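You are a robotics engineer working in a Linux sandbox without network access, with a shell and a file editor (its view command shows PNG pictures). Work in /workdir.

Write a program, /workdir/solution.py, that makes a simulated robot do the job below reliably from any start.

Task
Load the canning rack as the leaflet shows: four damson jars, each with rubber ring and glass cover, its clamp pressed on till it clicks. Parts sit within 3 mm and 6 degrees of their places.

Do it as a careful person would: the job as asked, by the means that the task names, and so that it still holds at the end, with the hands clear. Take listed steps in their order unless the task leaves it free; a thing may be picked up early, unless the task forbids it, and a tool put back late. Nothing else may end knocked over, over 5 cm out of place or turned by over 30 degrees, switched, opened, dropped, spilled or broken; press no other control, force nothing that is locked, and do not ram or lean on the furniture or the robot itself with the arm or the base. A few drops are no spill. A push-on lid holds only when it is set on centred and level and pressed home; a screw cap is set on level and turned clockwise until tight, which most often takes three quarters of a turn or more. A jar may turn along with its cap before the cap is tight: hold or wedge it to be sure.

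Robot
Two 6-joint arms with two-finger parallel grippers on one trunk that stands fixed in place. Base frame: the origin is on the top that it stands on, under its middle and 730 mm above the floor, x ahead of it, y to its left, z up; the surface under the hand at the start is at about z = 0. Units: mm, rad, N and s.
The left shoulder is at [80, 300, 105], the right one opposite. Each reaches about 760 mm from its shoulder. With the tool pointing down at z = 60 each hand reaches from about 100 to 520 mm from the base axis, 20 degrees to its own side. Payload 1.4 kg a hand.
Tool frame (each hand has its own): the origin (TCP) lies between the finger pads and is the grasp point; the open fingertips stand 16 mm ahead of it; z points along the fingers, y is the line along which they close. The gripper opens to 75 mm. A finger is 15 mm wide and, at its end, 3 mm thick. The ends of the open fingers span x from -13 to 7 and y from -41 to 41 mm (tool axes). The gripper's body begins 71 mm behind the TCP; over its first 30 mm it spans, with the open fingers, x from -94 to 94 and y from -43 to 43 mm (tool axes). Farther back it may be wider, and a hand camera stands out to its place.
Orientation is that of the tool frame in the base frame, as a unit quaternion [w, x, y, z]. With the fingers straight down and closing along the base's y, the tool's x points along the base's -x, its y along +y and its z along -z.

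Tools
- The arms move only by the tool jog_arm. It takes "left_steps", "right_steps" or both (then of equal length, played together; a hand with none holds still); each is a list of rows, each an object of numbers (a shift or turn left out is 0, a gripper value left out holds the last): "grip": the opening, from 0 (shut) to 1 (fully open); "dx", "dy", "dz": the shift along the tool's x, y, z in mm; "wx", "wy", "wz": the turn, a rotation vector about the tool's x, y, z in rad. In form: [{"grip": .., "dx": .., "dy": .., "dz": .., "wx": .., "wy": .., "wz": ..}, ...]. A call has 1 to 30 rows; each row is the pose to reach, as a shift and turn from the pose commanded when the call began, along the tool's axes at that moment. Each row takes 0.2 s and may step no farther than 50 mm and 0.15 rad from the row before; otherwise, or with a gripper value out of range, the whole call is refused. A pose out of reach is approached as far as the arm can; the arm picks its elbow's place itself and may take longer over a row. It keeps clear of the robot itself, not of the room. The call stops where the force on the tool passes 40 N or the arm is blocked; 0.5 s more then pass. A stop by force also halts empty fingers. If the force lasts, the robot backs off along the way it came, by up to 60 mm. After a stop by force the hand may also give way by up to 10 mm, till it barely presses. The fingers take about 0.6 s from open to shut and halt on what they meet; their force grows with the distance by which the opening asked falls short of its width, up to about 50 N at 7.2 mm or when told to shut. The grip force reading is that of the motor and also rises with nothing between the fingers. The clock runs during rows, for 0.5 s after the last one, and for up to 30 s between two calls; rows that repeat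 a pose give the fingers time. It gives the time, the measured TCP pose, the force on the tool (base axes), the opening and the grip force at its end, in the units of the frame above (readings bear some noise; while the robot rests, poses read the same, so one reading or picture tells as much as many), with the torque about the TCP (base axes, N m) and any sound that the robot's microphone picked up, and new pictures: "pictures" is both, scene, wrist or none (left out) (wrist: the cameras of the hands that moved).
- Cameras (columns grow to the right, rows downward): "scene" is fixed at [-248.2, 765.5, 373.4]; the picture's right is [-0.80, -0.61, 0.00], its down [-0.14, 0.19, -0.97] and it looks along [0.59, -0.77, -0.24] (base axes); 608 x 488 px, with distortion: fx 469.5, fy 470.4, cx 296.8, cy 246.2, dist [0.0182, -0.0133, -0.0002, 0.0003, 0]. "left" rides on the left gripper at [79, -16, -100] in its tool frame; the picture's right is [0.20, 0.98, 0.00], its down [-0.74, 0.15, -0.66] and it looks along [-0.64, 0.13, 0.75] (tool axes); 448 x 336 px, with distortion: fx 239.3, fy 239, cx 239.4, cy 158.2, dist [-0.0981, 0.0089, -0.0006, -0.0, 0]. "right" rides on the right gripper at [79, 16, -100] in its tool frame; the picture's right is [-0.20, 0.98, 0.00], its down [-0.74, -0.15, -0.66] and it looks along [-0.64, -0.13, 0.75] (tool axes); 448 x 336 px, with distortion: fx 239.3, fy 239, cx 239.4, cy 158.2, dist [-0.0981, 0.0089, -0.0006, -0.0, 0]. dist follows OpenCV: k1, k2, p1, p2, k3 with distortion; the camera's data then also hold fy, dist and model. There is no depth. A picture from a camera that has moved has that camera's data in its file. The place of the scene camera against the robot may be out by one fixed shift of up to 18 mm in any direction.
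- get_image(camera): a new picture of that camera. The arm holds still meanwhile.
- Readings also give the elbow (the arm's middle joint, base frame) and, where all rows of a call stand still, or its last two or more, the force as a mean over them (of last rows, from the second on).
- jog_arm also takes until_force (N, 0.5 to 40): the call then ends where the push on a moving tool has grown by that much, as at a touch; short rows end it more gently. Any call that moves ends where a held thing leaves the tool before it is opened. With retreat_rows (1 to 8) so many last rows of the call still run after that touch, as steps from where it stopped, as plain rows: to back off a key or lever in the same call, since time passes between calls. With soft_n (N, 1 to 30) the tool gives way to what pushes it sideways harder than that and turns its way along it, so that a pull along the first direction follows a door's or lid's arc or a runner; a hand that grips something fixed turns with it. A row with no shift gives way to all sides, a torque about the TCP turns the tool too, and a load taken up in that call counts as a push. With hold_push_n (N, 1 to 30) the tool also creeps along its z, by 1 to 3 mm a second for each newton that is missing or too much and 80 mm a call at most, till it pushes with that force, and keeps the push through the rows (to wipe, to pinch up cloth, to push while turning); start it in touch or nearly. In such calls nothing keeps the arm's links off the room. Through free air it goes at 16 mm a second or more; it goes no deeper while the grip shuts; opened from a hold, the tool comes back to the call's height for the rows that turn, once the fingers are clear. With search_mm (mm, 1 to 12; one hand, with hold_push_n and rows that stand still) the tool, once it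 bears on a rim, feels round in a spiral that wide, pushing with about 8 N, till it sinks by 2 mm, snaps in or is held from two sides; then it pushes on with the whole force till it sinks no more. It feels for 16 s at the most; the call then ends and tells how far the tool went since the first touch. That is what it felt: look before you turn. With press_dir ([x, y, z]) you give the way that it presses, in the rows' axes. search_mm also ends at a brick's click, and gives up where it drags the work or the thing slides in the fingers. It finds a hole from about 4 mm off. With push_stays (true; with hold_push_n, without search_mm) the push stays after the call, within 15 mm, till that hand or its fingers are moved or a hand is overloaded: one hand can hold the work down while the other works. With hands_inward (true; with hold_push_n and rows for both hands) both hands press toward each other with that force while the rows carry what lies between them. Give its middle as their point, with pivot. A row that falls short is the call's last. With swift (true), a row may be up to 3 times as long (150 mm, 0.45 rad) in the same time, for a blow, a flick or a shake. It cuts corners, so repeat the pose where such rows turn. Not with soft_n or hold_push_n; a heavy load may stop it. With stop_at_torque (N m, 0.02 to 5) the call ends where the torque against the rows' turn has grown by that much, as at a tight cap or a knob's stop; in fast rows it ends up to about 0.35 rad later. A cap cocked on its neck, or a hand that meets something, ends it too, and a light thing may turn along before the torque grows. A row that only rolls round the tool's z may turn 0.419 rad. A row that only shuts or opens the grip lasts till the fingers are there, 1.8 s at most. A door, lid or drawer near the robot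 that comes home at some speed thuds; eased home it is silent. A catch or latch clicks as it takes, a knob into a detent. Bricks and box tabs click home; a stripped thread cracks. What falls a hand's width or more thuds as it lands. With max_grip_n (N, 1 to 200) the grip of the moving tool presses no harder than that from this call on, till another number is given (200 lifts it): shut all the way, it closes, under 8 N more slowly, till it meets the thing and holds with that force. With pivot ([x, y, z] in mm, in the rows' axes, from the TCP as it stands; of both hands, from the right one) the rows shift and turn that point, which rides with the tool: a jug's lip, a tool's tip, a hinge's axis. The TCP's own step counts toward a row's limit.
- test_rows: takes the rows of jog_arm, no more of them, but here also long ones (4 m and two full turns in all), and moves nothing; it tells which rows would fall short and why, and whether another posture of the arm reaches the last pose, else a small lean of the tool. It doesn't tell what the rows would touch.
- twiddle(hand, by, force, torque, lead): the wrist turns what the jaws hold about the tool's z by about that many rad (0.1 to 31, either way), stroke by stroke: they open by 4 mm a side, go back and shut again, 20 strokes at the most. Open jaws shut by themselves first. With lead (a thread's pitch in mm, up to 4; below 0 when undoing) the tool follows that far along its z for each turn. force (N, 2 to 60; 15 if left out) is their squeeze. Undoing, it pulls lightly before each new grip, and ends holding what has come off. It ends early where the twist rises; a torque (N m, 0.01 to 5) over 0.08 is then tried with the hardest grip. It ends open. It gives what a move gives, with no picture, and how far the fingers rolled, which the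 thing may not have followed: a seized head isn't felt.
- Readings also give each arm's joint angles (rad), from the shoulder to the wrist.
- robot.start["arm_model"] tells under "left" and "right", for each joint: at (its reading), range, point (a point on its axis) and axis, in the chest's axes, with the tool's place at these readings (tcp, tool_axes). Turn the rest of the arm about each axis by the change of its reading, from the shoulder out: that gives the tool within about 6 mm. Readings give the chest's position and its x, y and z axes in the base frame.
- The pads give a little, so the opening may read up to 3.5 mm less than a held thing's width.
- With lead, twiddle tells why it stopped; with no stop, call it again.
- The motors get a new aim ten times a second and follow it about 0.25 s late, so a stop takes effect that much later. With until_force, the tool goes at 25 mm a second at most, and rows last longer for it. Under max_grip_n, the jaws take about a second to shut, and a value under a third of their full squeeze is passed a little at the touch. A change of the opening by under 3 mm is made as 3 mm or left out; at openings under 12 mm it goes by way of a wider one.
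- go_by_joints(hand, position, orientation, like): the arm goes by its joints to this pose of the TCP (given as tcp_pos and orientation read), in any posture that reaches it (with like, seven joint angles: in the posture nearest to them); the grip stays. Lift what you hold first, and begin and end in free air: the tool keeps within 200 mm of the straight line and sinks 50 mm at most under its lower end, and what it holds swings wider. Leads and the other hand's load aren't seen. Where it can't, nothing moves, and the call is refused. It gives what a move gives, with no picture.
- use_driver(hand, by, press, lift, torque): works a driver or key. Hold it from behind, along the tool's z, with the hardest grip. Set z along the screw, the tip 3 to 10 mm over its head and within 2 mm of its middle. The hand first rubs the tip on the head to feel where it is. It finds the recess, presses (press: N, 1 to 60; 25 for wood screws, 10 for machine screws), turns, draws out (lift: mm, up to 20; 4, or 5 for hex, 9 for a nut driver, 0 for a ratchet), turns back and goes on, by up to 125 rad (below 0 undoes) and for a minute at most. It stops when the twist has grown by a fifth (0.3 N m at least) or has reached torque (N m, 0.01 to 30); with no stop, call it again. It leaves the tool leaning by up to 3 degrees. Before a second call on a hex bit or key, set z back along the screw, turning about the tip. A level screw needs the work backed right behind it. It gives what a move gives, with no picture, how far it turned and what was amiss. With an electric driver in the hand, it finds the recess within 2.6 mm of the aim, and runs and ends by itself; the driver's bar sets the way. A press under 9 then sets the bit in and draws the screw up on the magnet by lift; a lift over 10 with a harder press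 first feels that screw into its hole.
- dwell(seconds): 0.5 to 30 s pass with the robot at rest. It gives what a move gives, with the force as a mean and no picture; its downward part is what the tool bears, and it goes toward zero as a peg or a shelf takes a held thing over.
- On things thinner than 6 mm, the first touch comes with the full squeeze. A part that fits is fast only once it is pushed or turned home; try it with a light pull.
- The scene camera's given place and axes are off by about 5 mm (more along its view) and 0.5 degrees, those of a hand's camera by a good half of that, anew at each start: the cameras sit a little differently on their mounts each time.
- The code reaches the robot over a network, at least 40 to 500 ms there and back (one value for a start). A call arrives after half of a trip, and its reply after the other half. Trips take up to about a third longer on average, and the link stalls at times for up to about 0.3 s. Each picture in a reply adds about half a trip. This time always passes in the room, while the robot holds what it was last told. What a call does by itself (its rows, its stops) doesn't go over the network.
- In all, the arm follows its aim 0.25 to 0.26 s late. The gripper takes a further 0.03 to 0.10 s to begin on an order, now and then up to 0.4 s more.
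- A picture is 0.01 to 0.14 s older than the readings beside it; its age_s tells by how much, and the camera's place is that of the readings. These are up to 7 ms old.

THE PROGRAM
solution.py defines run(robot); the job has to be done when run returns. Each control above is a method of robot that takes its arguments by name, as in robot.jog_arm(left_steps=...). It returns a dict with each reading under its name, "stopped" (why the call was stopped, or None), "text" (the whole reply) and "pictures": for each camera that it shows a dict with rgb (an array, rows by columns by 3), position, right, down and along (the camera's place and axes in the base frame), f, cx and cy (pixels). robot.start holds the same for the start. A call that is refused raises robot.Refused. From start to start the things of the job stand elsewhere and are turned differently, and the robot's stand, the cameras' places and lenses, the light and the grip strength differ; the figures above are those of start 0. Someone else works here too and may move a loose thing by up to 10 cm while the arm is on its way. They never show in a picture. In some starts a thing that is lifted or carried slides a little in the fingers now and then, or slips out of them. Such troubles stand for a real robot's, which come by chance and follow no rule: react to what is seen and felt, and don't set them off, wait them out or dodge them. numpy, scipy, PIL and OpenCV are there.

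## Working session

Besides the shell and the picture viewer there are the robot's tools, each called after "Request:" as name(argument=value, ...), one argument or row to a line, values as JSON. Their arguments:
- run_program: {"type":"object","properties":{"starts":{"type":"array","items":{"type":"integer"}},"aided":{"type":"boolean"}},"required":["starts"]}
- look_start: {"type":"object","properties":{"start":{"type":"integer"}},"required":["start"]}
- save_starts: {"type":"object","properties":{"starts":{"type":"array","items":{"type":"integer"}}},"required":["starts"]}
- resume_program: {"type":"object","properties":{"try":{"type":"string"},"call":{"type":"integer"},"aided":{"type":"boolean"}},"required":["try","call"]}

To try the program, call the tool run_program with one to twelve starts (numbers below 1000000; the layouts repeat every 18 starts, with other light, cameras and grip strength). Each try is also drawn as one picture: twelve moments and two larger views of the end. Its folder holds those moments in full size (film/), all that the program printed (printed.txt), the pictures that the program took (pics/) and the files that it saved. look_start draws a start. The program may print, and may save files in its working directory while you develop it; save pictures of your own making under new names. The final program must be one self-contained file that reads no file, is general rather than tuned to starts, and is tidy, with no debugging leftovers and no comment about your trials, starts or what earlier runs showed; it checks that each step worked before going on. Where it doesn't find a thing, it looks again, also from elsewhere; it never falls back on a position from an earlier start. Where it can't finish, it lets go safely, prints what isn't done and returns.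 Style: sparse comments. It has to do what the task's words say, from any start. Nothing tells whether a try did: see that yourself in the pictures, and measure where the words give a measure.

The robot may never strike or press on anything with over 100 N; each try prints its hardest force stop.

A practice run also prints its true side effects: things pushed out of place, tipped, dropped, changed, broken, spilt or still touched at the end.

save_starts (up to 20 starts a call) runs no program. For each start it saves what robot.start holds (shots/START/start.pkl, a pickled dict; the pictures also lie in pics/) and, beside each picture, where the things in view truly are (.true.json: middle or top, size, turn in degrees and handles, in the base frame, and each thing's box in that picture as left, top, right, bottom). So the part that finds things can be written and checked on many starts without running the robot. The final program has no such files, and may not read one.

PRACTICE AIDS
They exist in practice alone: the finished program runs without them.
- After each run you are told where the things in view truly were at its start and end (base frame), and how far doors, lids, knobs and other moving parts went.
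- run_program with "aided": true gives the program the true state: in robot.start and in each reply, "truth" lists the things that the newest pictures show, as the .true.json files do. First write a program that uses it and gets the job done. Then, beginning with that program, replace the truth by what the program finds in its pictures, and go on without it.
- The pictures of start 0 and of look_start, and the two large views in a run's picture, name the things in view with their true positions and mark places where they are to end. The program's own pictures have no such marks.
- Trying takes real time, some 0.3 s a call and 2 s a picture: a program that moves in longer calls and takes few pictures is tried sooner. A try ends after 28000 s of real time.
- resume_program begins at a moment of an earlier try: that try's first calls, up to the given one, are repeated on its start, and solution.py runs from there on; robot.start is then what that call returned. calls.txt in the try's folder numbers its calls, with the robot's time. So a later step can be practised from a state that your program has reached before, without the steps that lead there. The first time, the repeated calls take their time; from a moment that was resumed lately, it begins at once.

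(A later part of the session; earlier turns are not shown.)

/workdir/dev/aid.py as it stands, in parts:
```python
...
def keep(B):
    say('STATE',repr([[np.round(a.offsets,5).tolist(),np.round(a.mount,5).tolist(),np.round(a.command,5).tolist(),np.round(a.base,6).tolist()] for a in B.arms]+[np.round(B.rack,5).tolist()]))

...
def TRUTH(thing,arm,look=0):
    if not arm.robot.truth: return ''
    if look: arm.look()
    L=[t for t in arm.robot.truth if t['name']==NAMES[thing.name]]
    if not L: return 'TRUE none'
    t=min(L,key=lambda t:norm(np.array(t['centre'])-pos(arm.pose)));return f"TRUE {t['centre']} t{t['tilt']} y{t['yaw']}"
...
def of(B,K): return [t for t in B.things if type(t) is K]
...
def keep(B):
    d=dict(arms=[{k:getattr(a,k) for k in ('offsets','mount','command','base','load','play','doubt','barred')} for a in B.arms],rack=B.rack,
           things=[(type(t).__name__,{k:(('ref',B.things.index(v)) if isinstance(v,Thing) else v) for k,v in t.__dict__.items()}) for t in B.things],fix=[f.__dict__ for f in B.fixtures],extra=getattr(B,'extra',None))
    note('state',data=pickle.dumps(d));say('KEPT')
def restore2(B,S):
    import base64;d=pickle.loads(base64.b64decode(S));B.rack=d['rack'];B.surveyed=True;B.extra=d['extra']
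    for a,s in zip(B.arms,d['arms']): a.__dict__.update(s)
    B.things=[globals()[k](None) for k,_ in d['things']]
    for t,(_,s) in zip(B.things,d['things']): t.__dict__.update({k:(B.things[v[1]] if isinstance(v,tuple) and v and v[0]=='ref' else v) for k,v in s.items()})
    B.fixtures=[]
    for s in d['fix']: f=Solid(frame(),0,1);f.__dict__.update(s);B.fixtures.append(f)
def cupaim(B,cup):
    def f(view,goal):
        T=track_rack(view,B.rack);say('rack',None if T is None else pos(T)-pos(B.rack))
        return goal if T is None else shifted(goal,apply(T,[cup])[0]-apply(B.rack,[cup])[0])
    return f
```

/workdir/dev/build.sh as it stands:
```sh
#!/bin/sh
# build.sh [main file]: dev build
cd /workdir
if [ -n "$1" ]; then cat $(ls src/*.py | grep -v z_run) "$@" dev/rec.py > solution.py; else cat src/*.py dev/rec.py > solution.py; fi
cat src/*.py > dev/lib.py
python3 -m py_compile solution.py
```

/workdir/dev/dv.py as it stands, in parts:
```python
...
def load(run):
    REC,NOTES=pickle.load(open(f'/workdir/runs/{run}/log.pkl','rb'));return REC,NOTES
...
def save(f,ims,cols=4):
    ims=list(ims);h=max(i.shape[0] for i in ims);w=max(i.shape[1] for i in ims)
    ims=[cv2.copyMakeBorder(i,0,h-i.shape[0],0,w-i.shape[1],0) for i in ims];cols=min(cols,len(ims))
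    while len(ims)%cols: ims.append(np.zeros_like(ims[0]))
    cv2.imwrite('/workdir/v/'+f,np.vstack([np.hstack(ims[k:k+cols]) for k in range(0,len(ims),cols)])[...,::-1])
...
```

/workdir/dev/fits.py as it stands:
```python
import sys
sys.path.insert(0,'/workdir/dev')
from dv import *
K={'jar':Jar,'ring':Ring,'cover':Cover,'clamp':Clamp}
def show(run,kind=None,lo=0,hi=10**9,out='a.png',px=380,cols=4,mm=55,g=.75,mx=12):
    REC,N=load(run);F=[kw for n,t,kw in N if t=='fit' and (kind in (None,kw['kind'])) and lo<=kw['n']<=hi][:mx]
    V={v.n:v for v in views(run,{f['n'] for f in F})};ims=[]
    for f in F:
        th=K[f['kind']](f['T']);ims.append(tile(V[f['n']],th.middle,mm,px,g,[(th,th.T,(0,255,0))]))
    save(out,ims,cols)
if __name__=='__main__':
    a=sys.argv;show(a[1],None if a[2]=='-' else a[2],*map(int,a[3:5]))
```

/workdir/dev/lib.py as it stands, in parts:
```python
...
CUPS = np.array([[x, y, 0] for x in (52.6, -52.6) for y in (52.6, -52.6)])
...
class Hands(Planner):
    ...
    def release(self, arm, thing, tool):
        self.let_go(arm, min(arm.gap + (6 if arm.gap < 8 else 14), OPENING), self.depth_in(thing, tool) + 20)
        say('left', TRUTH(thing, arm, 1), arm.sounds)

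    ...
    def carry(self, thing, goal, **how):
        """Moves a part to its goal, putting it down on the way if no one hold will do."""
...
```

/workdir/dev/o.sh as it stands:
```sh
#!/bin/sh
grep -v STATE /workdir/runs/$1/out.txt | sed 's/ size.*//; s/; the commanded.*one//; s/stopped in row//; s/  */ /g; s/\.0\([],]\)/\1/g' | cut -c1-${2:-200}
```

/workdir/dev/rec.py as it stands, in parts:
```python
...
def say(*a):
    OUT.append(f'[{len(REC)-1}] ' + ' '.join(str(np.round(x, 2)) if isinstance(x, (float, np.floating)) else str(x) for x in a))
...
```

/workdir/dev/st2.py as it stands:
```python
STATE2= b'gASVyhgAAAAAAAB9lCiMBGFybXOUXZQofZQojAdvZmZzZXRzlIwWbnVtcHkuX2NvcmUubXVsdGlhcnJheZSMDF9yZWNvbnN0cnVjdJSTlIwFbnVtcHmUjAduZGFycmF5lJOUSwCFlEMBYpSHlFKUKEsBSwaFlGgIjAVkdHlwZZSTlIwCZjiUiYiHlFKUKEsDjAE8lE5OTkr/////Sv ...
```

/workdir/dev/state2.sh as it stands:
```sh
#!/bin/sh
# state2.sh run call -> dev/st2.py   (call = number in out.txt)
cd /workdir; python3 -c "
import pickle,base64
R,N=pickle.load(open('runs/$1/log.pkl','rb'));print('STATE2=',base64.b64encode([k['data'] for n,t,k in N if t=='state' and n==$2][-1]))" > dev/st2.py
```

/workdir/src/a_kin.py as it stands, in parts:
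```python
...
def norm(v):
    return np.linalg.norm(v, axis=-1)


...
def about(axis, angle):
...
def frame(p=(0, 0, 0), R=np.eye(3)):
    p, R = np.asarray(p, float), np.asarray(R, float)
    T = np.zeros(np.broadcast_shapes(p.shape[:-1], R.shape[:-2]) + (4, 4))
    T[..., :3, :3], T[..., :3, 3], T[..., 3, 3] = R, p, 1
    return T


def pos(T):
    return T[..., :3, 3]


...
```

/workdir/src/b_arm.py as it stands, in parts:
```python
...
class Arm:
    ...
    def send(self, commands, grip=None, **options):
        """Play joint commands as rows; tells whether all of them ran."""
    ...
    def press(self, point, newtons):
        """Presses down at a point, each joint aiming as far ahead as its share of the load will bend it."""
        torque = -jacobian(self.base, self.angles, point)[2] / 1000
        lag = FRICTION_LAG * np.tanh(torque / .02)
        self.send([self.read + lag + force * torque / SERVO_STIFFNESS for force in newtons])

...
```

Request:
resume_program(
  try="022_start2",
  call=163,
  aided=true,
)

```text
start 2: the program ran to its end; ended at 676 s after 302 calls; force stops 0; side effects: none; picture: runs/025_start2/film.png
truly, at the start (base frame, mm): damson jar middle [147.0, 124.0, 28.0], turned 91.0 degrees; rubber sealing ring middle [292.0, -190.0, 27.0], turned -90.0 degrees; glass jar cover middle [292.0, 395.0, 29.0], turned -90.0 degrees; rubber sealing ring middle [292.0, -285.0, 27.0], turned -90.0 degrees; glass jar cover middle [392.0, 395.0, 29.0], turned -90.0 degrees; damson jar middle [392.0, 195.0, 47.0], turned -81.0 degrees; rubber sealing ring middle [392.0, -190.0, 27.0], turned -90.0 degrees; glass jar cover middle [492.0, 295.0, 29.0], turned -90.0 degrees; damson jar middle [369.0, 305.0, 47.0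], turned -69.0 degrees; rubber sealing ring middle [392.0, -285.0, 27.0], turned -90.0 degrees; glass jar cover middle [492.0, 195.0, 29.0], turned -90.0 degrees; spring clamp middle [237.0, -346.0, 19.0], turned 150.0 degrees; spring clamp middle [491.0, -453.0, 19.0], turned 135.0 degrees; spring clamp middle [503.0, -146.0, 19.0], turned -173.0 degrees; spring clamp middle [516.0, -299.0, 19.0], turned -179.0 degrees; canning leaflet middle [651.0, 355.0, 133.0], turned -90.0 degrees
truly, at the end (base frame, mm): damson jar middle [325.0, -52.0, 53.0], turned -101.0 degrees; rubber sealing ring middle [429.0, 51.0, 83.0], turned 10.0 degrees; glass jar cover middle [430.0, 51.0, 90.0], turned -180.0 degrees; damson jar middle [326.0, 52.0, 53.0], turned -96.0 degrees; rubber sealing ring middle [428.0, -52.0, 83.0], turned -143.0 degrees; glass jar cover middle [430.0, -53.0, 90.0], turned -150.0 degrees; damson jar middle [430.0, 51.0, 53.0], turned -96.0 degrees; rubber sealing ring middle [326.0, 52.0, 83.0], turned 38.0 degrees; glass jar cover middle [326.0, 51.0, 90.0], turned -136.0 degrees; damson jar middle [429.0, -52.0, 53.0], turned -113.0 degrees; rubber sealing ring middle [325.0, -52.0, 83.0], turned 54.0 degrees; glass jar cover middle [325.0, -52.0, 90.0], turned -90.0 degrees; spring clamp middle [237.0, -346.0, 19.0], turned 150.0 degrees; spring clamp middle [491.0, -453.0, 19.0], turned 135.0 degrees; spring clamp middle [503.0, -146.0, 19.0], turned -173.0 degrees; spring clamp middle [516.0, -299.0, 19.0], turned -179.0 degrees
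```

```bash
cd /workdir && dev/o.sh 025_start2 | grep -v -e tipped -e shifted
```

```text
[0] unseat 2.87 right [0. 1. 0.]
[5] locate ring 0.57 moved [ 2.16 -1.02 0.02] to [ 294.16 -191.02 26.02]
[26] leaning [ 294.15 -201.32 27.27] TRUE [290, -201, 27] t30 y-92.0
[26] --- ring [ 294.15 -201.32 27.27] right hold 5 lean 25.57 stop None
[29] locate ring 0.79 moved [-3.22 0.33 -0.08] to [ 290.93 -200.4 26.09]
[29] --- ring [ 290.72 -200.98 27.18] right hold 5 lean 27.87 stop None
[31] locate ring 0.77 moved [0.25 0.08 0.19] to [ 291.17 -200.31 26.28]
[39] shut 4.9 off [ 0.2 -0.29 -0.42] [0.38 0.15 0.04] TRUE [290, -200, 27] t28 y-94.0
[43] in hand 0.77 [-0.44 -0.46 -0.3 ] [-1.87 0.36 0.56] gap 5.0 at [432.81 53.45 118.87] TRUE [430, 54, 118] t2 y10.0
[43] rack [-0.45 -1.07 0.23]
[50] entry True [0.08 0.14 1.18] want [431.22 51.58 92.23] TRUE [429, 52, 98] t0 y10.0
[52] down [0.03 0.19 4.97] [0.1 0.1 0.8] TRUE [429, 52, 98] t0 y10.0
[55] left TRUE [429, 52, 83] t0 y9.0 
[55] unseat 2.74 right [-0. -1. 0.]
[58] locate ring 0.59 moved [ 2.3 -2.01 0. ] to [ 294.3 -287.01 26. ]
[70] leaning [ 294.3 -276.71 27.25] TRUE [287, -280, 26] t27 y-94.0
[70] --- ring [ 294.3 -276.71 27.25] right hold 2 lean 24.15 stop None
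[74] locate ring 0.61 moved [-4.84 -3.97 0.06] to [ 289.46 -281.26 26.21]
[74] --- ring [ 289.18 -280.79 27.33] right hold 2 lean 24.15 stop None
[76] locate ring 0.63 moved [-0.48 -0.37 -0.03] to [ 288.98 -281.63 26.18]
[87] shut 5.5 off [-0.26 -0.21 -1.09] [0.32 0.22 0.16] TRUE [287, -280, 26] t26 y-91.0
[90] in hand 0.62 [-0.71 -0.27 0.05] [-1.44 4.36 0.14] gap 5.5 at [432.96 -53.99 116.87] TRUE [431, -54, 117] t3 y-133.0
[90] rack [-0.85 -0.83 0.09]
[93] in hand 0.62 [ 0.56 -0.17 0.34] [-0.7 -1.4 -0.74] gap 5.5 at [433.51 -52.9 113.09] TRUE [432, -52, 114] t2 y-144.0
[93] rack [-1.92 -1.05 -0.32]
[99] entry True [0.38 0.23 0.03] want [429.84 -53.41 91.94] TRUE [428, -53, 97] t1 y-143.0
[101] down [0.3 0.25 3.73] [-0.6 -0.8 -0.3] TRUE [428, -53, 97] t1 y-143.0
[104] left TRUE [428, -52, 83] t0 y-143.0 
[104] unseat 2.39 right [0. 1. 0.]
[108] locate ring 0.57 moved [ 2.23 -1.15 0.02] to [ 394.23 -191.15 26.02]
[126] leaning [ 394.23 -201.45 27.27] TRUE [389, -200, 28] t31 y-88.0
[126] --- ring [ 394.23 -201.45 27.27] right hold 3 lean 27.26 stop None
[129] locate ring 0.74 moved [-3.52 0.83 0.12] to [ 390.71 -200.04 26.29]
[129] --- ring [ 390.4 -200.57 27.38] right hold 3 lean 26.61 stop None
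[131] locate ring 0.75 moved [-0.59 0.45 0.13] to [ 390.11 -199.59 26.42]
[135] shut 5.8 off [-0.48 -0.5 -0.65] [-0.06 0. 0.17] TRUE [389, -200, 28] t30 y-88.0
[138] in hand 0.67 [ 0.43 -0.34 0.05] [-1.71 -1.15 1.18] gap 5.8 at [328.38 54.52 118.17] TRUE [326, 54, 117] t2 y38.0
[138] rack [ 0.05 0.92 -0.42]
[142] entry True [-0.44 -0.02 -0.94] want [326.6 53.75 91.59] TRUE [324, 54, 95] t0 y38.0
[144] down [-1.6 -1.65 0.86] [-0.9 0.5 0.5] TRUE [323, 52, 93] t1 y38.0
[147] left TRUE [325, 52, 86] t7 y38.0 
[147] unseat 2.26 right [0. 1. 0.]
[150] locate ring 0.56 moved [ 1.88 -1.06 0. ] to [ 393.88 -286.06 26. ]
[162] leaning [ 393.88 -296.36 27.25] TRUE [390, -296, 27] t29 y-92.0
[162] --- ring [ 393.88 -296.36 27.25] right hold 1 lean 28.0 stop None
[165] locate ring 0.72 moved [-4.46 -0.42 -0.06] to [ 389.42 -296.19 26.09]
[165] --- ring [ 389.21 -296.75 27.19] right hold 1 lean 28.28 stop None
[167] locate ring 0.76 moved [ 1. -0.19 0.02] to [ 390.42 -296.38 26.12]
[179] shut 5.3 off [ 0.44 -0.08 -0.4 ] [-0.15 0.12 0.12] TRUE [389, -296, 27] t29 y-96.0
[183] in hand 0.45 [-0.42 -0.07 -0.42] [1.68 2.81 0.46] gap 5.3 at [326.11 -53.87 113.79] TRUE [324, -54, 114] t1 y55.0
[183] rack [0.16 0.41 0.25]
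[194] entry True [-0.04 -0.35 0.49] want [326.5 -52. 92.32] TRUE [324, -52, 99] t4 y54.0
[196] down [0.11 0.73 0.23] [-1.2 -2.1 -0.6] TRUE [324, -52, 94] t4 y54.0
[199] left TRUE [325, -52, 83] t0 y54.0 
[199] KEPT
[199] --- cover [292. 395. 28.5] left hold 2 lean 20.0 stop None
[204] locate cover 0.77 moved [0.91 1.32 0.04] to [292.91 396.32 23.04]
[212] shut 56.5 off [-0.57 -0.76 -0.95] [ 0.38 -0.44 -0.09] TRUE [293, 395, 29] t0 y-90.0
[215] in hand 0.94 [-0.21 -0. -0.14] [0.07 0.8 0. ] gap 56.5 at [430.1 54.59 113.49] TRUE [427, 54, 113] t0 y-180.0
[215] rack [ 0.54 0.29 -0.08]
[218] entry True [ 0.31 -0.25 -1.38] want [432.02 53.13 85.46] TRUE [430, 52, 97] t0 y180.0
[221] down [ 0.87 -0.96 -1.2 ] [ 2.8 -2. 2.4] TRUE [430, 51, 90] t0 y-180.0
[224] left TRUE [430, 51, 90] t0 y-180.0 
[224] --- cover [392. 395. 28.5] left hold 3 lean 30.0 stop None
[227] locate cover 0.81 moved [0.16 1.36 0.01] to [392.16 396.36 23.01]
[234] shut 56.4 off [-0.44 -0.3 0.1 ] [-0.01 -0.04 0.04] TRUE [392, 395, 29] t0 y-90.0
[237] in hand 0.41 [-0.42 0.04 -0.31] [0.04 0.8 0. ] gap 56.4 at [431.65 -51.8 116.63] TRUE [430, -53, 115] t1 y-149.0
[237] rack [0.33 1.3 0.65]
[240] entry True [-0.22 -0.13 -1.16] want [431.93 -51.22 86.18] TRUE [430, -53, 96] t1 y-149.0
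[243] down [-0.03 0.38 0.16] [-0.4 -0.4 1.9] TRUE [430, -53, 90] t1 y-150.0
[246] left TRUE [430, -53, 90] t0 y-150.0 
[246] --- cover [492. 295. 28.5] left hold 1 lean 10.0 stop None
[249] locate cover 0.91 moved [0.98 0.4 0.01] to [492.98 295.4 23.01]
[257] shut 57.1 off [0.18 0.1 0.57] [-0.04 0.09 0.05] TRUE [492, 295, 29] t0 y-90.0
[261] in hand 0.68 [ 0.28 -0.03 0.46] [0.03 0.35 0. ] gap 57.1 at [325.87 53.84 114.54] TRUE [323, 54, 114] t1 y-135.0
[261] rack [ 0.6 -0.03 0.68]
[271] entry True [ 0.33 -0.03 -0.13] want [326.99 52.64 86.1 ] TRUE [325, 51, 98] t1 y-135.0
[274] down [ 0.59 -0.89 -1.35] [-0.5 -0.8 1.3] TRUE [326, 51, 90] t0 y-135.0
[277] left TRUE [326, 51, 90] t0 y-136.0 
[277] --- cover [492. 195. 28.5] left hold 2 lean 20.0 stop None
[280] locate cover 0.82 moved [ 1.09 1.2 -0.02] to [493.09 196.2 22.98]
[288] shut 56.5 off [ 0.48 -0.05 0.09] [0.05 0.02 0.22] TRUE [492, 195, 29] t0 y-90.0
[292] in hand 0.64 [ 0.24 0.01 -0.03] [0.02 0.19 0. ] gap 56.5 at [326.64 -51.71 117.87] TRUE [324, -53, 118] t0 y-90.0
[292] rack [0.8 1.67 0.23]
[296] entry True [0.07 0.19 0.03] want [327.21 -50.82 85.78] TRUE [325, -51, 97] t0 y-90.0
[299] down [ 0.05 0.28 -1.32] [ 2.3 -3.8 2.8] TRUE [325, -52, 90] t0 y-90.0
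[302] left TRUE [325, -52, 90] t0 y-90.0 
[302] KEPT
cpu 19
```

```bash
cd /workdir; dev/state2.sh 025_start2 302; cat > dev/e20.py <<'E'
def run(robot):
    B=Hands(robot);restore2(B,STATE2)
    for c in of(B,Clamp): say(c.middle,c.T[:3,2],c.T[:3,0])
    clamp=min(of(B,Clamp),key=lambda c:norm(c.middle-[516,-299,19]));cup=CUPS[1]
    goal=B.rack@frame(cup+[0,0,77.7],about(2,np.pi/2))
    arm,tool=B.carry(clamp,goal,aim=cupaim(B,cup),sunk=23.5)
    keep(B)
    for F in (4,8,12,16,20,25,30):
        r0=arm.read.copy();arm.press(pos(goal),[F*.6,F,F,F]);say('press',F,arm.stop,arm.force,pos(arm.pose)-pos(tool),np.degrees(arm.read-r0),arm.sounds,TRUTH(clamp,arm,1))
        arm.send([r0,r0]);say('  off',arm.force,pos(arm.pose)-pos(tool))
        if arm.sounds: break
    B.release(arm,clamp,tool)
    keep(B)
E
dev/build.sh dev/aid.py dev/st2.py dev/e20.py
```

```text
(no output)
```

Request:
resume_program(
  try="025_start2",
  call=465,
  aided=true,
)

```text
start 2: the program ran to its end; ended at 816 s after 97 calls; force stops 0; side effects: none; picture: runs/026_start2/film.png
truly, at the start (base frame, mm): damson jar middle [147.0, 124.0, 28.0], turned 91.0 degrees; rubber sealing ring middle [292.0, -190.0, 27.0], turned -90.0 degrees; glass jar cover middle [292.0, 395.0, 29.0], turned -90.0 degrees; rubber sealing ring middle [292.0, -285.0, 27.0], turned -90.0 degrees; glass jar cover middle [392.0, 395.0, 29.0], turned -90.0 degrees; damson jar middle [392.0, 195.0, 47.0], turned -81.0 degrees; rubber sealing ring middle [392.0, -190.0, 27.0], turned -90.0 degrees; glass jar cover middle [492.0, 295.0, 29.0], turned -90.0 degrees; damson jar middle [369.0, 305.0, 47.0], turned -69.0 degrees; rubber sealing ring middle [392.0, -285.0, 27.0],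 turned -90.0 degrees; glass jar cover middle [492.0, 195.0, 29.0], turned -90.0 degrees; spring clamp middle [237.0, -346.0, 19.0], turned 150.0 degrees; spring clamp middle [491.0, -453.0, 19.0], turned 135.0 degrees; spring clamp middle [503.0, -146.0, 19.0], turned -173.0 degrees; spring clamp middle [516.0, -299.0, 19.0], turned -179.0 degrees; canning leaflet middle [651.0, 355.0, 133.0], turned -90.0 degrees
truly, at the end (base frame, mm): damson jar middle [325.0, -52.0, 53.0], turned -101.0 degrees; rubber sealing ring middle [430.0, 52.0, 83.0], turned 10.0 degrees; glass jar cover middle [431.0, 51.0, 90.0], turned -179.0 degrees; damson jar middle [326.0, 52.0, 53.0], turned -96.0 degrees; rubber sealing ring middle [429.0, -53.0, 83.0], turned -143.0 degrees; glass jar cover middle [430.0, -52.0, 90.0], turned -150.0 degrees; damson jar middle [430.0, 51.0, 53.0], turned -96.0 degrees; rubber sealing ring middle [325.0, 52.0, 83.0], turned 40.0 degrees; glass jar cover middle [326.0, 51.0, 90.0], turned -135.0 degrees; damson jar middle [429.0, -52.0, 53.0], turned -113.0 degrees; rubber sealing ring middle [326.0, -51.0, 83.0], turned 56.0 degrees; glass jar cover middle [325.0, -52.0, 90.0], turned -90.0 degrees; spring clamp middle [237.0, -346.0, 19.0], turned 150.0 degrees; spring clamp middle [491.0, -453.0, 19.0], turned 135.0 degrees; spring clamp middle [503.0, -146.0, 19.0], turned -173.0 degrees; spring clamp middle [442.0, -53.0, 112.0], turned -90.0 degrees
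```

```bash
cd /workdir && dev/o.sh 026_start2 300
```

```text
[0] [ 237. -346. 19.] [-0.5 -0.87 0. ] [-0.87 0.5 0. ]
[0] [ 491. -453. 19.] [-0.71 -0.71 0. ] [-0.71 0.71 0. ]
[0] [ 503. -146. 19.] [ 0.12 -0.99 0. ] [-0.99 -0.12 0. ]
[0] [ 516. -299. 19.] [ 0.02 -1. 0. ] [-1. -0.02 0. ]
[0] --- clamp [ 516. -299. 19.] right hold 16 lean 20.0 stop (array([247.59, 156.23, 19. ]), np.float64(90.0))
[4] locate clamp 0.53 moved [-4.18 13.23 -0.28] to [ 511.94 -292.76 18.72]
[4] --- clamp [ 511.86 -285.77 18.72] right hold 10 lean 36.0 stop (array([244.09, 150.17, 35.5 ]), np.float64(0.0))
[6] locate clamp 0.57 moved [-0.64 10.04 -0.01] to [ 511.3 -282.72 18.71]
[6] --- clamp [ 511.22 -275.72 18.71] right hold 10 lean 36.0 stop (array([244.09, 150.17, 35.5 ]), np.float64(0.0))
[9] locate clamp 0.55 moved [-1.09 0.22 -0. ] to [ 510.21 -282.51 18.71]
[20] shut 62.8 off [-0.57 0.05 0.58] [0.11 0.01 0.47] TRUE [511, -299, 19] t90 y-180.0
[26] in hand 0.42 [6.99 0.01 4.28] [ 0.02 -2.12 -0.02] gap 62.8 at [244.21 150.41 56.33] TRUE [241, 148, 70] t179 y-29.0
[31] entry True [ 0.05 -0.05 -0.2 ] want [244.09 150.17 35.5 ] TRUE [241, 147, 47] t178 y-29.0
[33] down [0.23 0.51 2.19] [-2.4 -2.9 2. ] TRUE [241, 147, 45] t178 y-29.0
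[36] left TRUE [241, 147, 29] t180 y-29.0 
[36] --- clamp [243.75 149.82 28.52] right hold 4 lean 20.16 stop None
[39] locate clamp 0.33 moved [ -5.69 -11.59 -0.26] to [238.41 138.58 35.24]
[39] --- clamp [238.07 138.23 28.25] right hold 4 lean 20.17 stop None
[43] locate clamp 0.34 moved [-0.17 -0.94 -0.02] to [238.24 137.63 35.21]
[55] shut 64.1 off [ 0.56 -0.22 -1.35] [-0.01 -0.05 0.37] TRUE [243, 147, 29] t180 y-30.0
[59] in hand 0.57 [-6.32 -0.08 -1.78] [-0.2 5.93 0.31] gap 64.1 at [427.97 -52.01 130.24] TRUE [440, -52, 136] t176 y-90.0
[59] rack [-0.86 -0.56 0.18]
[62] in hand 0.44 [-0.05 0. -0.04] [ 0.07 0.42 -0.07] gap 64.1 at [431.81 -52.93 134.17] TRUE [445, -53, 139] t177 y-90.0
[62] rack [-0.44 -0.34 -0.1 ]
[70] entry True [0.02 0.5 0.02] want [431.19 -52.83 95.56] TRUE [444, -52, 120] t177 y-90.0
[73] down [ 1.34 0.75 18. ] [1.6 2.7 6.1] TRUE [445, -52, 112] t180 y-89.0
[73] KEPT
[75] press 4 None [1.7 2.1 6.8] [-0.18 -0.1 17.62] [ 0.05 -0.03 0.11 0.01 -0.09 0.11] TRUE [445, -52, 112] t180 y-89.0
[76] off [1.6 1.2 1.3] [ 0.39 -0.27 19.04]
[78] press 8 None [0.4 0.8 8.6] [-0.08 -0.64 17.03] [ 0.17 0.15 0.18 0.11 -0.02 0. ] TRUE [445, -52, 112] t180 y-89.0
[79] off [1.3 0.6 0.7] [ 0.22 -0.42 18.92]
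[81] press 12 None [ 0. 0.5 11.9] [-0.87 -1.22 16.25] [0.2 0.18 0.25 0.25 0.1 0. ] TRUE [445, -53, 112] t180 y-89.0
[82] off [ 1.5 -0.2 -1. ] [ 0.21 -0.66 18.62]
[84] press 16 None [-0.1 0.9 17.4] [-1.23 -1.8 14.72] [0.17 0.18 0.51 0.11 0.04 0.12] TRUE [445, -53, 112] t180 y-89.0
[85] off [ 0.6 0.6 -0.7] [ 0.04 -1.31 17.9 ]
[87] press 20 None [ 0. 1.6 21.6] [-3.04 -3.53 12.18] [ 0.1 -0.08 1.29 -0.22 0.11 0.12] TRUE [445, -53, 112] t180 y-89.0
[88] off [-2.2 -1.5 -2.2] [-0.84 -1.91 18.13]
[90] press 25 None [-0.2 0.8 24.6] [-5.18 -4.91 11.53] [0.17 0.13 1.11 0.29 0.17 0.23] TRUE [443, -55, 112] t180 y-89.0
[91] off [ 0.1 -0.7 1.2] [-1.94 -2.57 17.87]
[93] press 30 None [ 0.5 -0.3 26.4] [-5.89 -4.07 6.56] [0.31 0.92 0.89 0.37 0.18 0.11] TRUE [443, -55, 112] t180 y-90.0
[94] off [-0.4 -1.2 0.1] [-2.57 -1.57 17.7 ]
[97] left TRUE [442, -53, 112] t180 y-90.0 
[97] KEPT
cpu 18
```

```bash
cd /workdir && python3 dev/fits.py 026_start2 clamp 0 100
```

```text
(no output)
```

View /workdir/v/a.png

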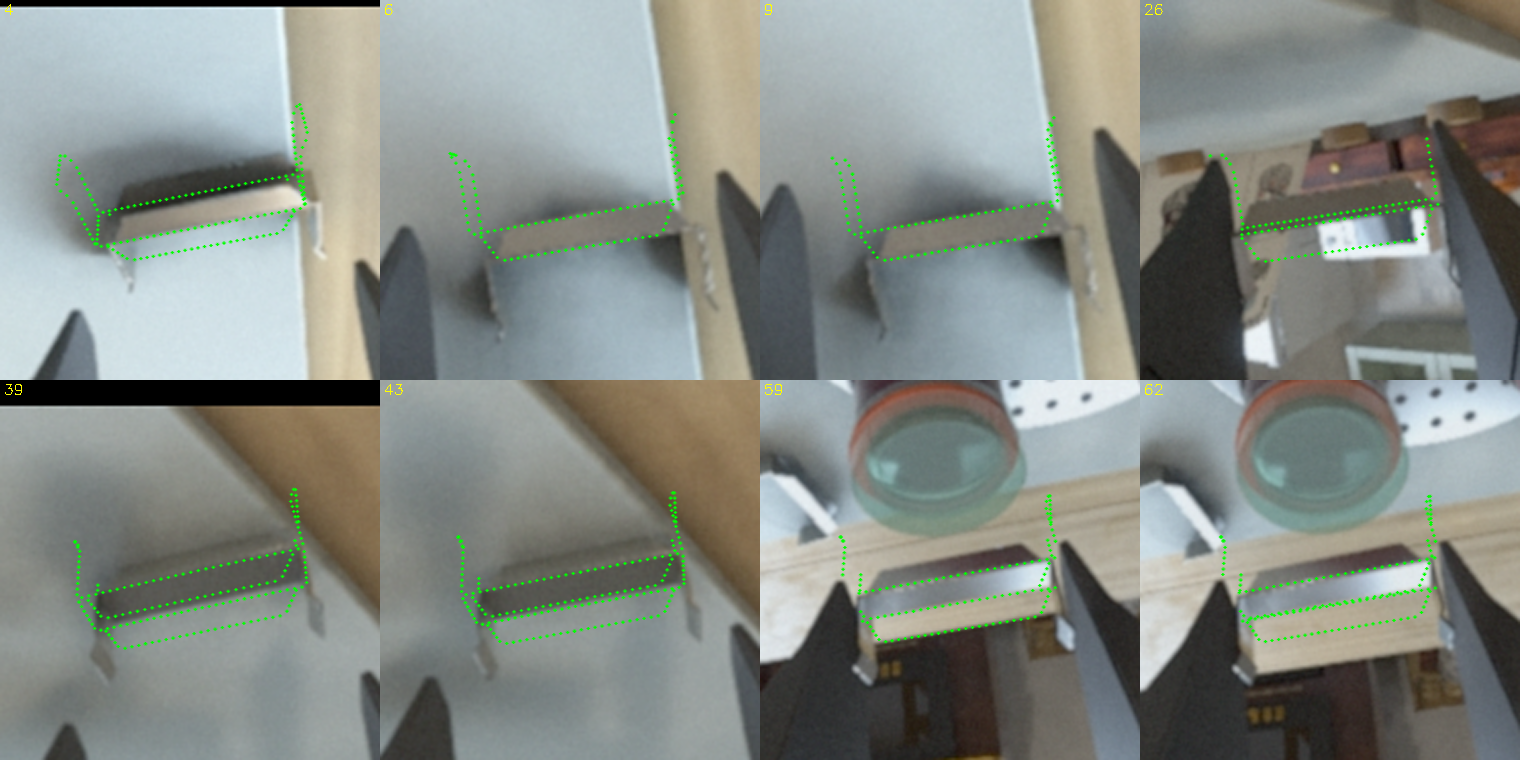

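```bash
cd /workdir && python3 - <<'E'
p='dev/e20.py';s=open(p).read()
s=s.replace("for c in of(B,Clamp): say(c.middle,c.T[:3,2],c.T[:3,0])","for c in of(B,Clamp): c.T=c.T@frame(c.centre,about(0,np.pi))@frame(-c.centre)")
open(p,'w').write(s)
E
dev/build.sh dev/aid.py dev/st2.py dev/e20.py
```

```text
(no output)
```

Request:
resume_program(
  try="025_start2",
  call=465,
  aided=true,
)

```text
start 2: the program ran to its end; ended at 782 s after 77 calls; force stops 0; side effects: none; picture: runs/027_start2/film.png
truly, at the start (base frame, mm): damson jar middle [147.0, 124.0, 28.0], turned 91.0 degrees; rubber sealing ring middle [292.0, -190.0, 27.0], turned -90.0 degrees; glass jar cover middle [292.0, 395.0, 29.0], turned -90.0 degrees; rubber sealing ring middle [292.0, -285.0, 27.0], turned -90.0 degrees; glass jar cover middle [392.0, 395.0, 29.0], turned -90.0 degrees; damson jar middle [392.0, 195.0, 47.0], turned -81.0 degrees; rubber sealing ring middle [392.0, -190.0, 27.0], turned -90.0 degrees; glass jar cover middle [492.0, 295.0, 29.0], turned -90.0 degrees; damson jar middle [369.0, 305.0, 47.0], turned -69.0 degrees; rubber sealing ring middle [392.0, -285.0, 27.0], turned -90.0 degrees; glass jar cover middle [492.0, 195.0, 29.0], turned -90.0 degrees; spring clamp middle [237.0, -346.0, 19.0], turned 150.0 degrees; spring clamp middle [491.0, -453.0, 19.0], turned 135.0 degrees; spring clamp middle [503.0, -146.0, 19.0], turned -173.0 degrees; spring clamp middle [516.0, -299.0, 19.0], turned -179.0 degrees; canning leaflet middle [651.0, 355.0, 133.0], turned -90.0 degrees
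truly, at the end (base frame, mm): damson jar middle [325.0, -52.0, 53.0], turned -101.0 degrees; rubber sealing ring middle [429.0, 52.0, 83.0], turned 10.0 degrees; glass jar cover middle [431.0, 51.0, 90.0], turned -179.0 degrees; damson jar middle [326.0, 52.0, 53.0], turned -96.0 degrees; rubber sealing ring middle [429.0, -53.0, 83.0], turned -144.0 degrees; glass jar cover middle [430.0, -53.0, 90.0], turned -150.0 degrees; damson jar middle [430.0, 51.0, 53.0], turned -96.0 degrees; rubber sealing ring middle [325.0, 52.0, 83.0], turned 40.0 degrees; glass jar cover middle [326.0, 51.0, 90.0], turned -135.0 degrees; damson jar middle [429.0, -53.0, 53.0], turned -114.0 degrees; rubber sealing ring middle [326.0, -51.0, 83.0], turned 56.0 degrees; glass jar cover middle [325.0, -52.0, 90.0], turned -90.0 degrees; spring clamp middle [237.0, -346.0, 19.0], turned 150.0 degrees; spring clamp middle [491.0, -453.0, 19.0], turned 135.0 degrees; spring clamp middle [503.0, -146.0, 19.0], turned -173.0 degrees; spring clamp middle [429.0, -53.0, 88.0], turned 90.0 degrees
```

```bash
cd /workdir && dev/o.sh 027_start2 300; python3 dev/fits.py 027_start2 clamp 0 200
```

```text
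[0] --- clamp [ 516. -299. 19.] right hold 10 lean 36.0 stop (array([244.09, 150.17, 35.5 ]), np.float64(0.0))
[4] locate clamp 0.68 moved [-0.23 -1.3 0. ] to [ 515.65 -293.3 19. ]
[13] shut 63.1 off [ 0.39 -0.39 -0.39] [0.04 0.37 0.27] TRUE [516, -299, 19] t90 y-179.0
[17] in hand 0.84 [ 0.18 -0. -0.03] [-0.5 1.66 0.41] gap 63.1 at [244.23 150.44 48.9 ] TRUE [241, 147, 46] t1 y151.0
[23] entry True [ 0.08 0.08 -1.13] want [244.09 150.17 35.5 ] TRUE [241, 148, 30] t2 y151.0
[25] down [0.28 0.59 1.87] [-1.5 -2.8 2.3] TRUE [241, 148, 29] t2 y151.0
[28] left TRUE [241, 148, 29] t0 y151.0 
[28] --- clamp [244.09 150.17 28.5 ] right hold 4 lean 24.0 stop None
[32] locate clamp 0.56 moved [-0.01 0.22 0.01] to [244.08 150.39 35.51]
[37] shut 63.2 off [ 0.45 -0.59 0.1 ] [ 0.11 0.16 -0.36] TRUE [242, 147, 29] t0 y151.0
[41] in hand 0.79 [-1.65 0.05 0.09] [ 0.11 4.72 -0.22] gap 63.0 at [429.1 -52.98 132.99] TRUE [427, -52, 132] t6 y90.0
[41] rack [-0.23 -0.55 0.07]
[43] in hand 0.75 [ 0.18 0.04 -1.08] [ 0.06 -3.89 0.12] gap 63.0 at [429.72 -53.64 133.39] TRUE [428, -53, 134] t1 y90.0
[43] rack [-0.28 -0.85 -0.14]
[56] entry True [-0.5 0.04 0.32] want [431.36 -53.33 95.52] TRUE [429, -52, 116] t6 y90.0
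[59] down [1.74 0.21 3.69] [3. 2.1 4.1] TRUE [432, -53, 92] t6 y90.0
[59] KEPT
[61] press 4 None [0. 0. 3.7] [ 0.43 -0.79 0.9 ] [-0.01 -0.03 0.61 -0.27 0.17 0.12] TRUE [431, -53, 90] t6 y90.0
[62] off [-2. -0.9 3.1] [ 1.2 -0.2 2.28]
[64] press 8 None [-0.4 -0.2 9.4] [-0.32 -1. -0.9 ] [0.01 0.13 0.42 0.01 0.29 0.11] TRUE [430, -53, 89] t6 y90.0
[65] off [-0.9 -0.5 0.5] [ 0.72 -0.2 1.37]
[67] press 12 None [ 0.9 0.1 14.4] [-0.76 -0.94 -2.07] [0.01 0.18 0.4 0.11 0.29 0.11] TRUE [430, -53, 89] t5 y90.0
[68] off [-1.9 -0.7 0.1] [ 0.15 -0.53 0.44]
[70] press 16 None [-0.3 0.2 17.5] [-1.99 -1.19 -2.95] [0.1 0.28 0.2 0.43 0.4 0.12] TRUE [430, -53, 89] t5 y90.0
[71] off [-1.2 -1.2 0.2] [ 0.07 -0.39 0.37]
[73] press 20 None [ 0. 0. 20.] [-2.76 -1.62 -4.97] [0.02 0.41 0.39 0.45 0.47 0.17] heard: snap TRUE [429, -53, 88] t0 y90.0
[74] off [-0.9 -1. -1.2] [-0.22 -0.35 -0.7 ]
[77] left TRUE [429, -53, 88] t0 y90.0 heard: snap
[77] KEPT
cpu 5
```

View /workdir/v/a.png

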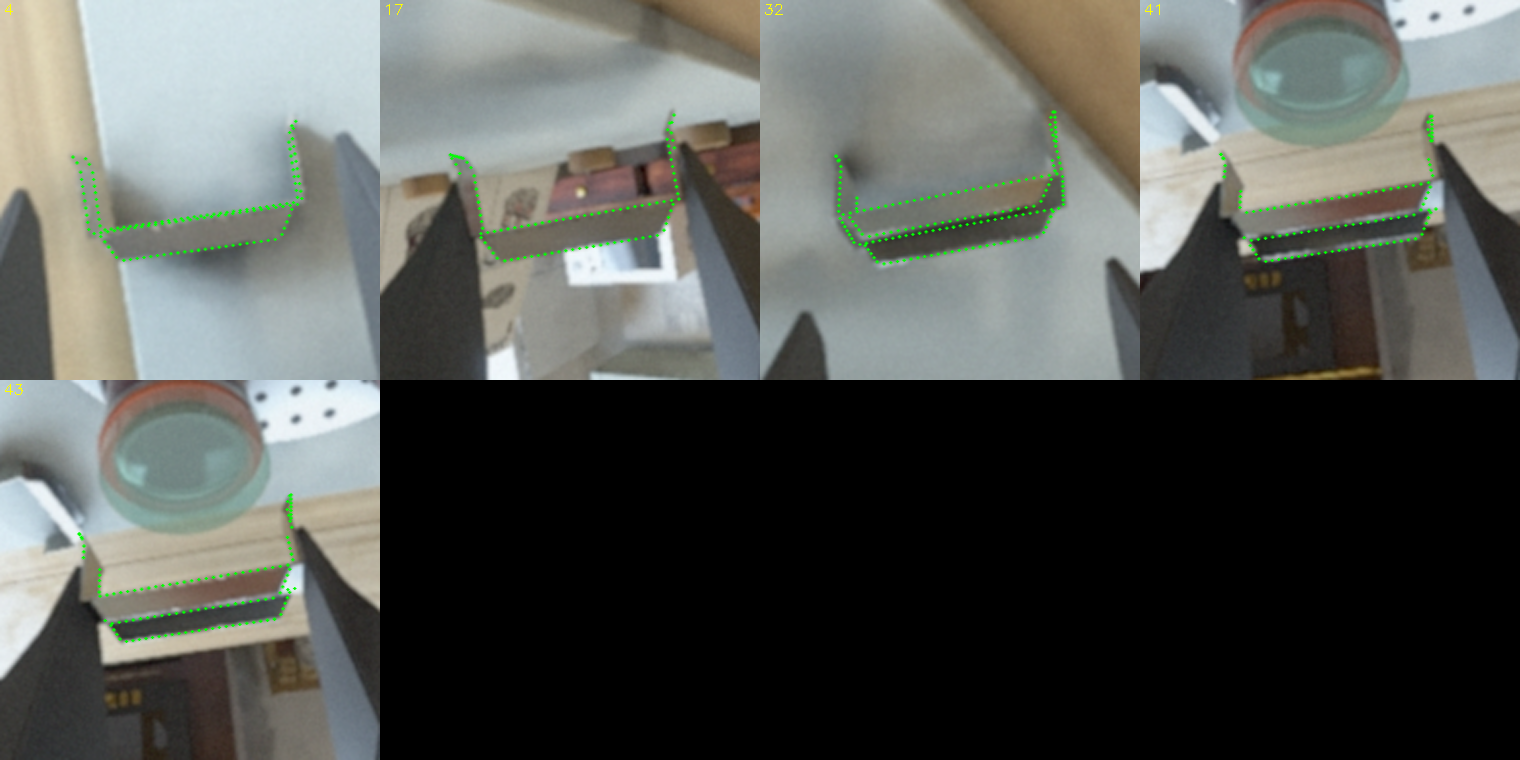

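```bash
cd /workdir
python3 - <<'E'
import json,glob,numpy as np
from PIL import Image
for s in range(18):
    seen={}
    for f in glob.glob(f'shots/{s}/pics/*.true.json'):
        d=json.load(open(f));d=d if isinstance(d,list) else d.get('things',d)
        for t in d: seen[t['name'],tuple(t['centre'])]=t
    f=lambda n:' '.join(f"({t['centre'][0]:.0f},{t['centre'][1]:.0f},{t['centre'][2]:.0f}"+(f" t{t['tilt']}" if t['tilt'] not in(0,90) else '')+')' for t in seen.values() if t['name']==n)
    print(s,'J',f('damson jar'),'C',f('spring clamp'))
ims=[Image.open(f'shots/{s}/pics/000_scene.png').resize((304,244)) for s in range(18)]
M=Image.new('RGB',(304*6,244*3))
for k,i in enumerate(ims): M.paste(i,(304*(k%6),244*(k//6)))
M.save('v/a.png')
E
```

```text
0 J (183,224,40 t16) (148,-60,28 t88) (405,87,47) (495,296,47) C (219,-491,19) (369,-476,19) (548,-433,17 t91) (461,-389,19)
1 J (117,-19,35) (132,151,40 t15) (327,118,47) (316,252,47) C (171,-145,19) (494,-350,19) (421,-310,19) (411,-218,19)
2 J (147,124,28 t88) (392,195,47) (369,305,47) C (237,-346,19) (491,-453,19) (503,-146,19) (516,-299,19)
3 J (150,50,28 t88) (143,382,28 t88) (392,295,47) (413,410,47) C (205,-376,17 t180) (517,-250,19) (570,-82,17 t180) (535,42,19)
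4 J (180,-7,35) (257,281,47) (392,195,47) (392,295,47) C (163,-159,7) (366,-432,19) (446,-416,19) (485,-362,19)
5 J (215,193,47) (143,69,28 t88) (401,248,47) (363,490,40 t15) C (177,-371,7) (403,-397,19) (544,-253,19 t110) (474,-334,19)
6 J (140,-45,28 t88) (180,195,39 t13) (392,95,47) (407,186,47) C (166,-359,7) (493,-289,19) (520,-466,19) (529,-391,19)
7 J (184,11,35) (273,108,47) (494,285,47) (397,70,47) C (192,-203,14 t98) (447,-310,19) (496,-540,19) (536,-298,19)
8 J (122,-85,35) (103,95,28 t88) (319,145,47) (342,245,47) C (134,-484,15 t99) (405,-213,19) (462,-295,19) (438,-513,18 t109)
9 J (151,275,28 t88) (145,128,28 t88) (375,-13,47) (392,95,47) C (176,-604,7) (332,-595,29) (460,-569,19) (535,-566,19)
10 J (180,73,40 t14) (292,95,47) (443,337,28 t88) (401,18,47) C (232,-444,19) (497,-655,19) (472,-514,19) (480,-382,19)
11 J (177,58,35) (184,154,40 t16) (392,-5,47) (392,95,47) C (192,-350,15 t99) (496,-445,19) (432,-586,19) (542,-635,19)
12 J (143,449,28 t88) (144,70,28 t88) (473,489,47) (408,339,47) C (208,-253,18 t94) (544,-357,19) (461,-326,19) (476,-145,19)
13 J (166,66,35) (252,258,47) (378,158,47) (483,377,47) C (194,-174,16 t91) (488,-321,19) (531,-248,19) (390,-505,19)
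14 J (148,444,28 t88) (147,241,28 t88) (473,500,47) (404,361,47) C (192,-239,14 t76) (374,-420,15 t122) (501,-337,19) (461,-199,19)
15 J (215,196,47) (185,101,40 t16) (377,206,47) (392,295,47) C (223,-140,19) (549,-389,17 t95) (463,-253,19) (355,-401,19)
16 J (168,74,35) (287,-11,47) (405,3,47) (487,185,47) C (173,-398,7) (512,-429,19) (336,-591,19) (509,-365,19)
17 J (218,70,47) (180,204,39 t12) (406,70,47) (386,211,47) C (199,-344,16 t84) (433,-460,19) (495,-362,19) (516,-524,19)
```

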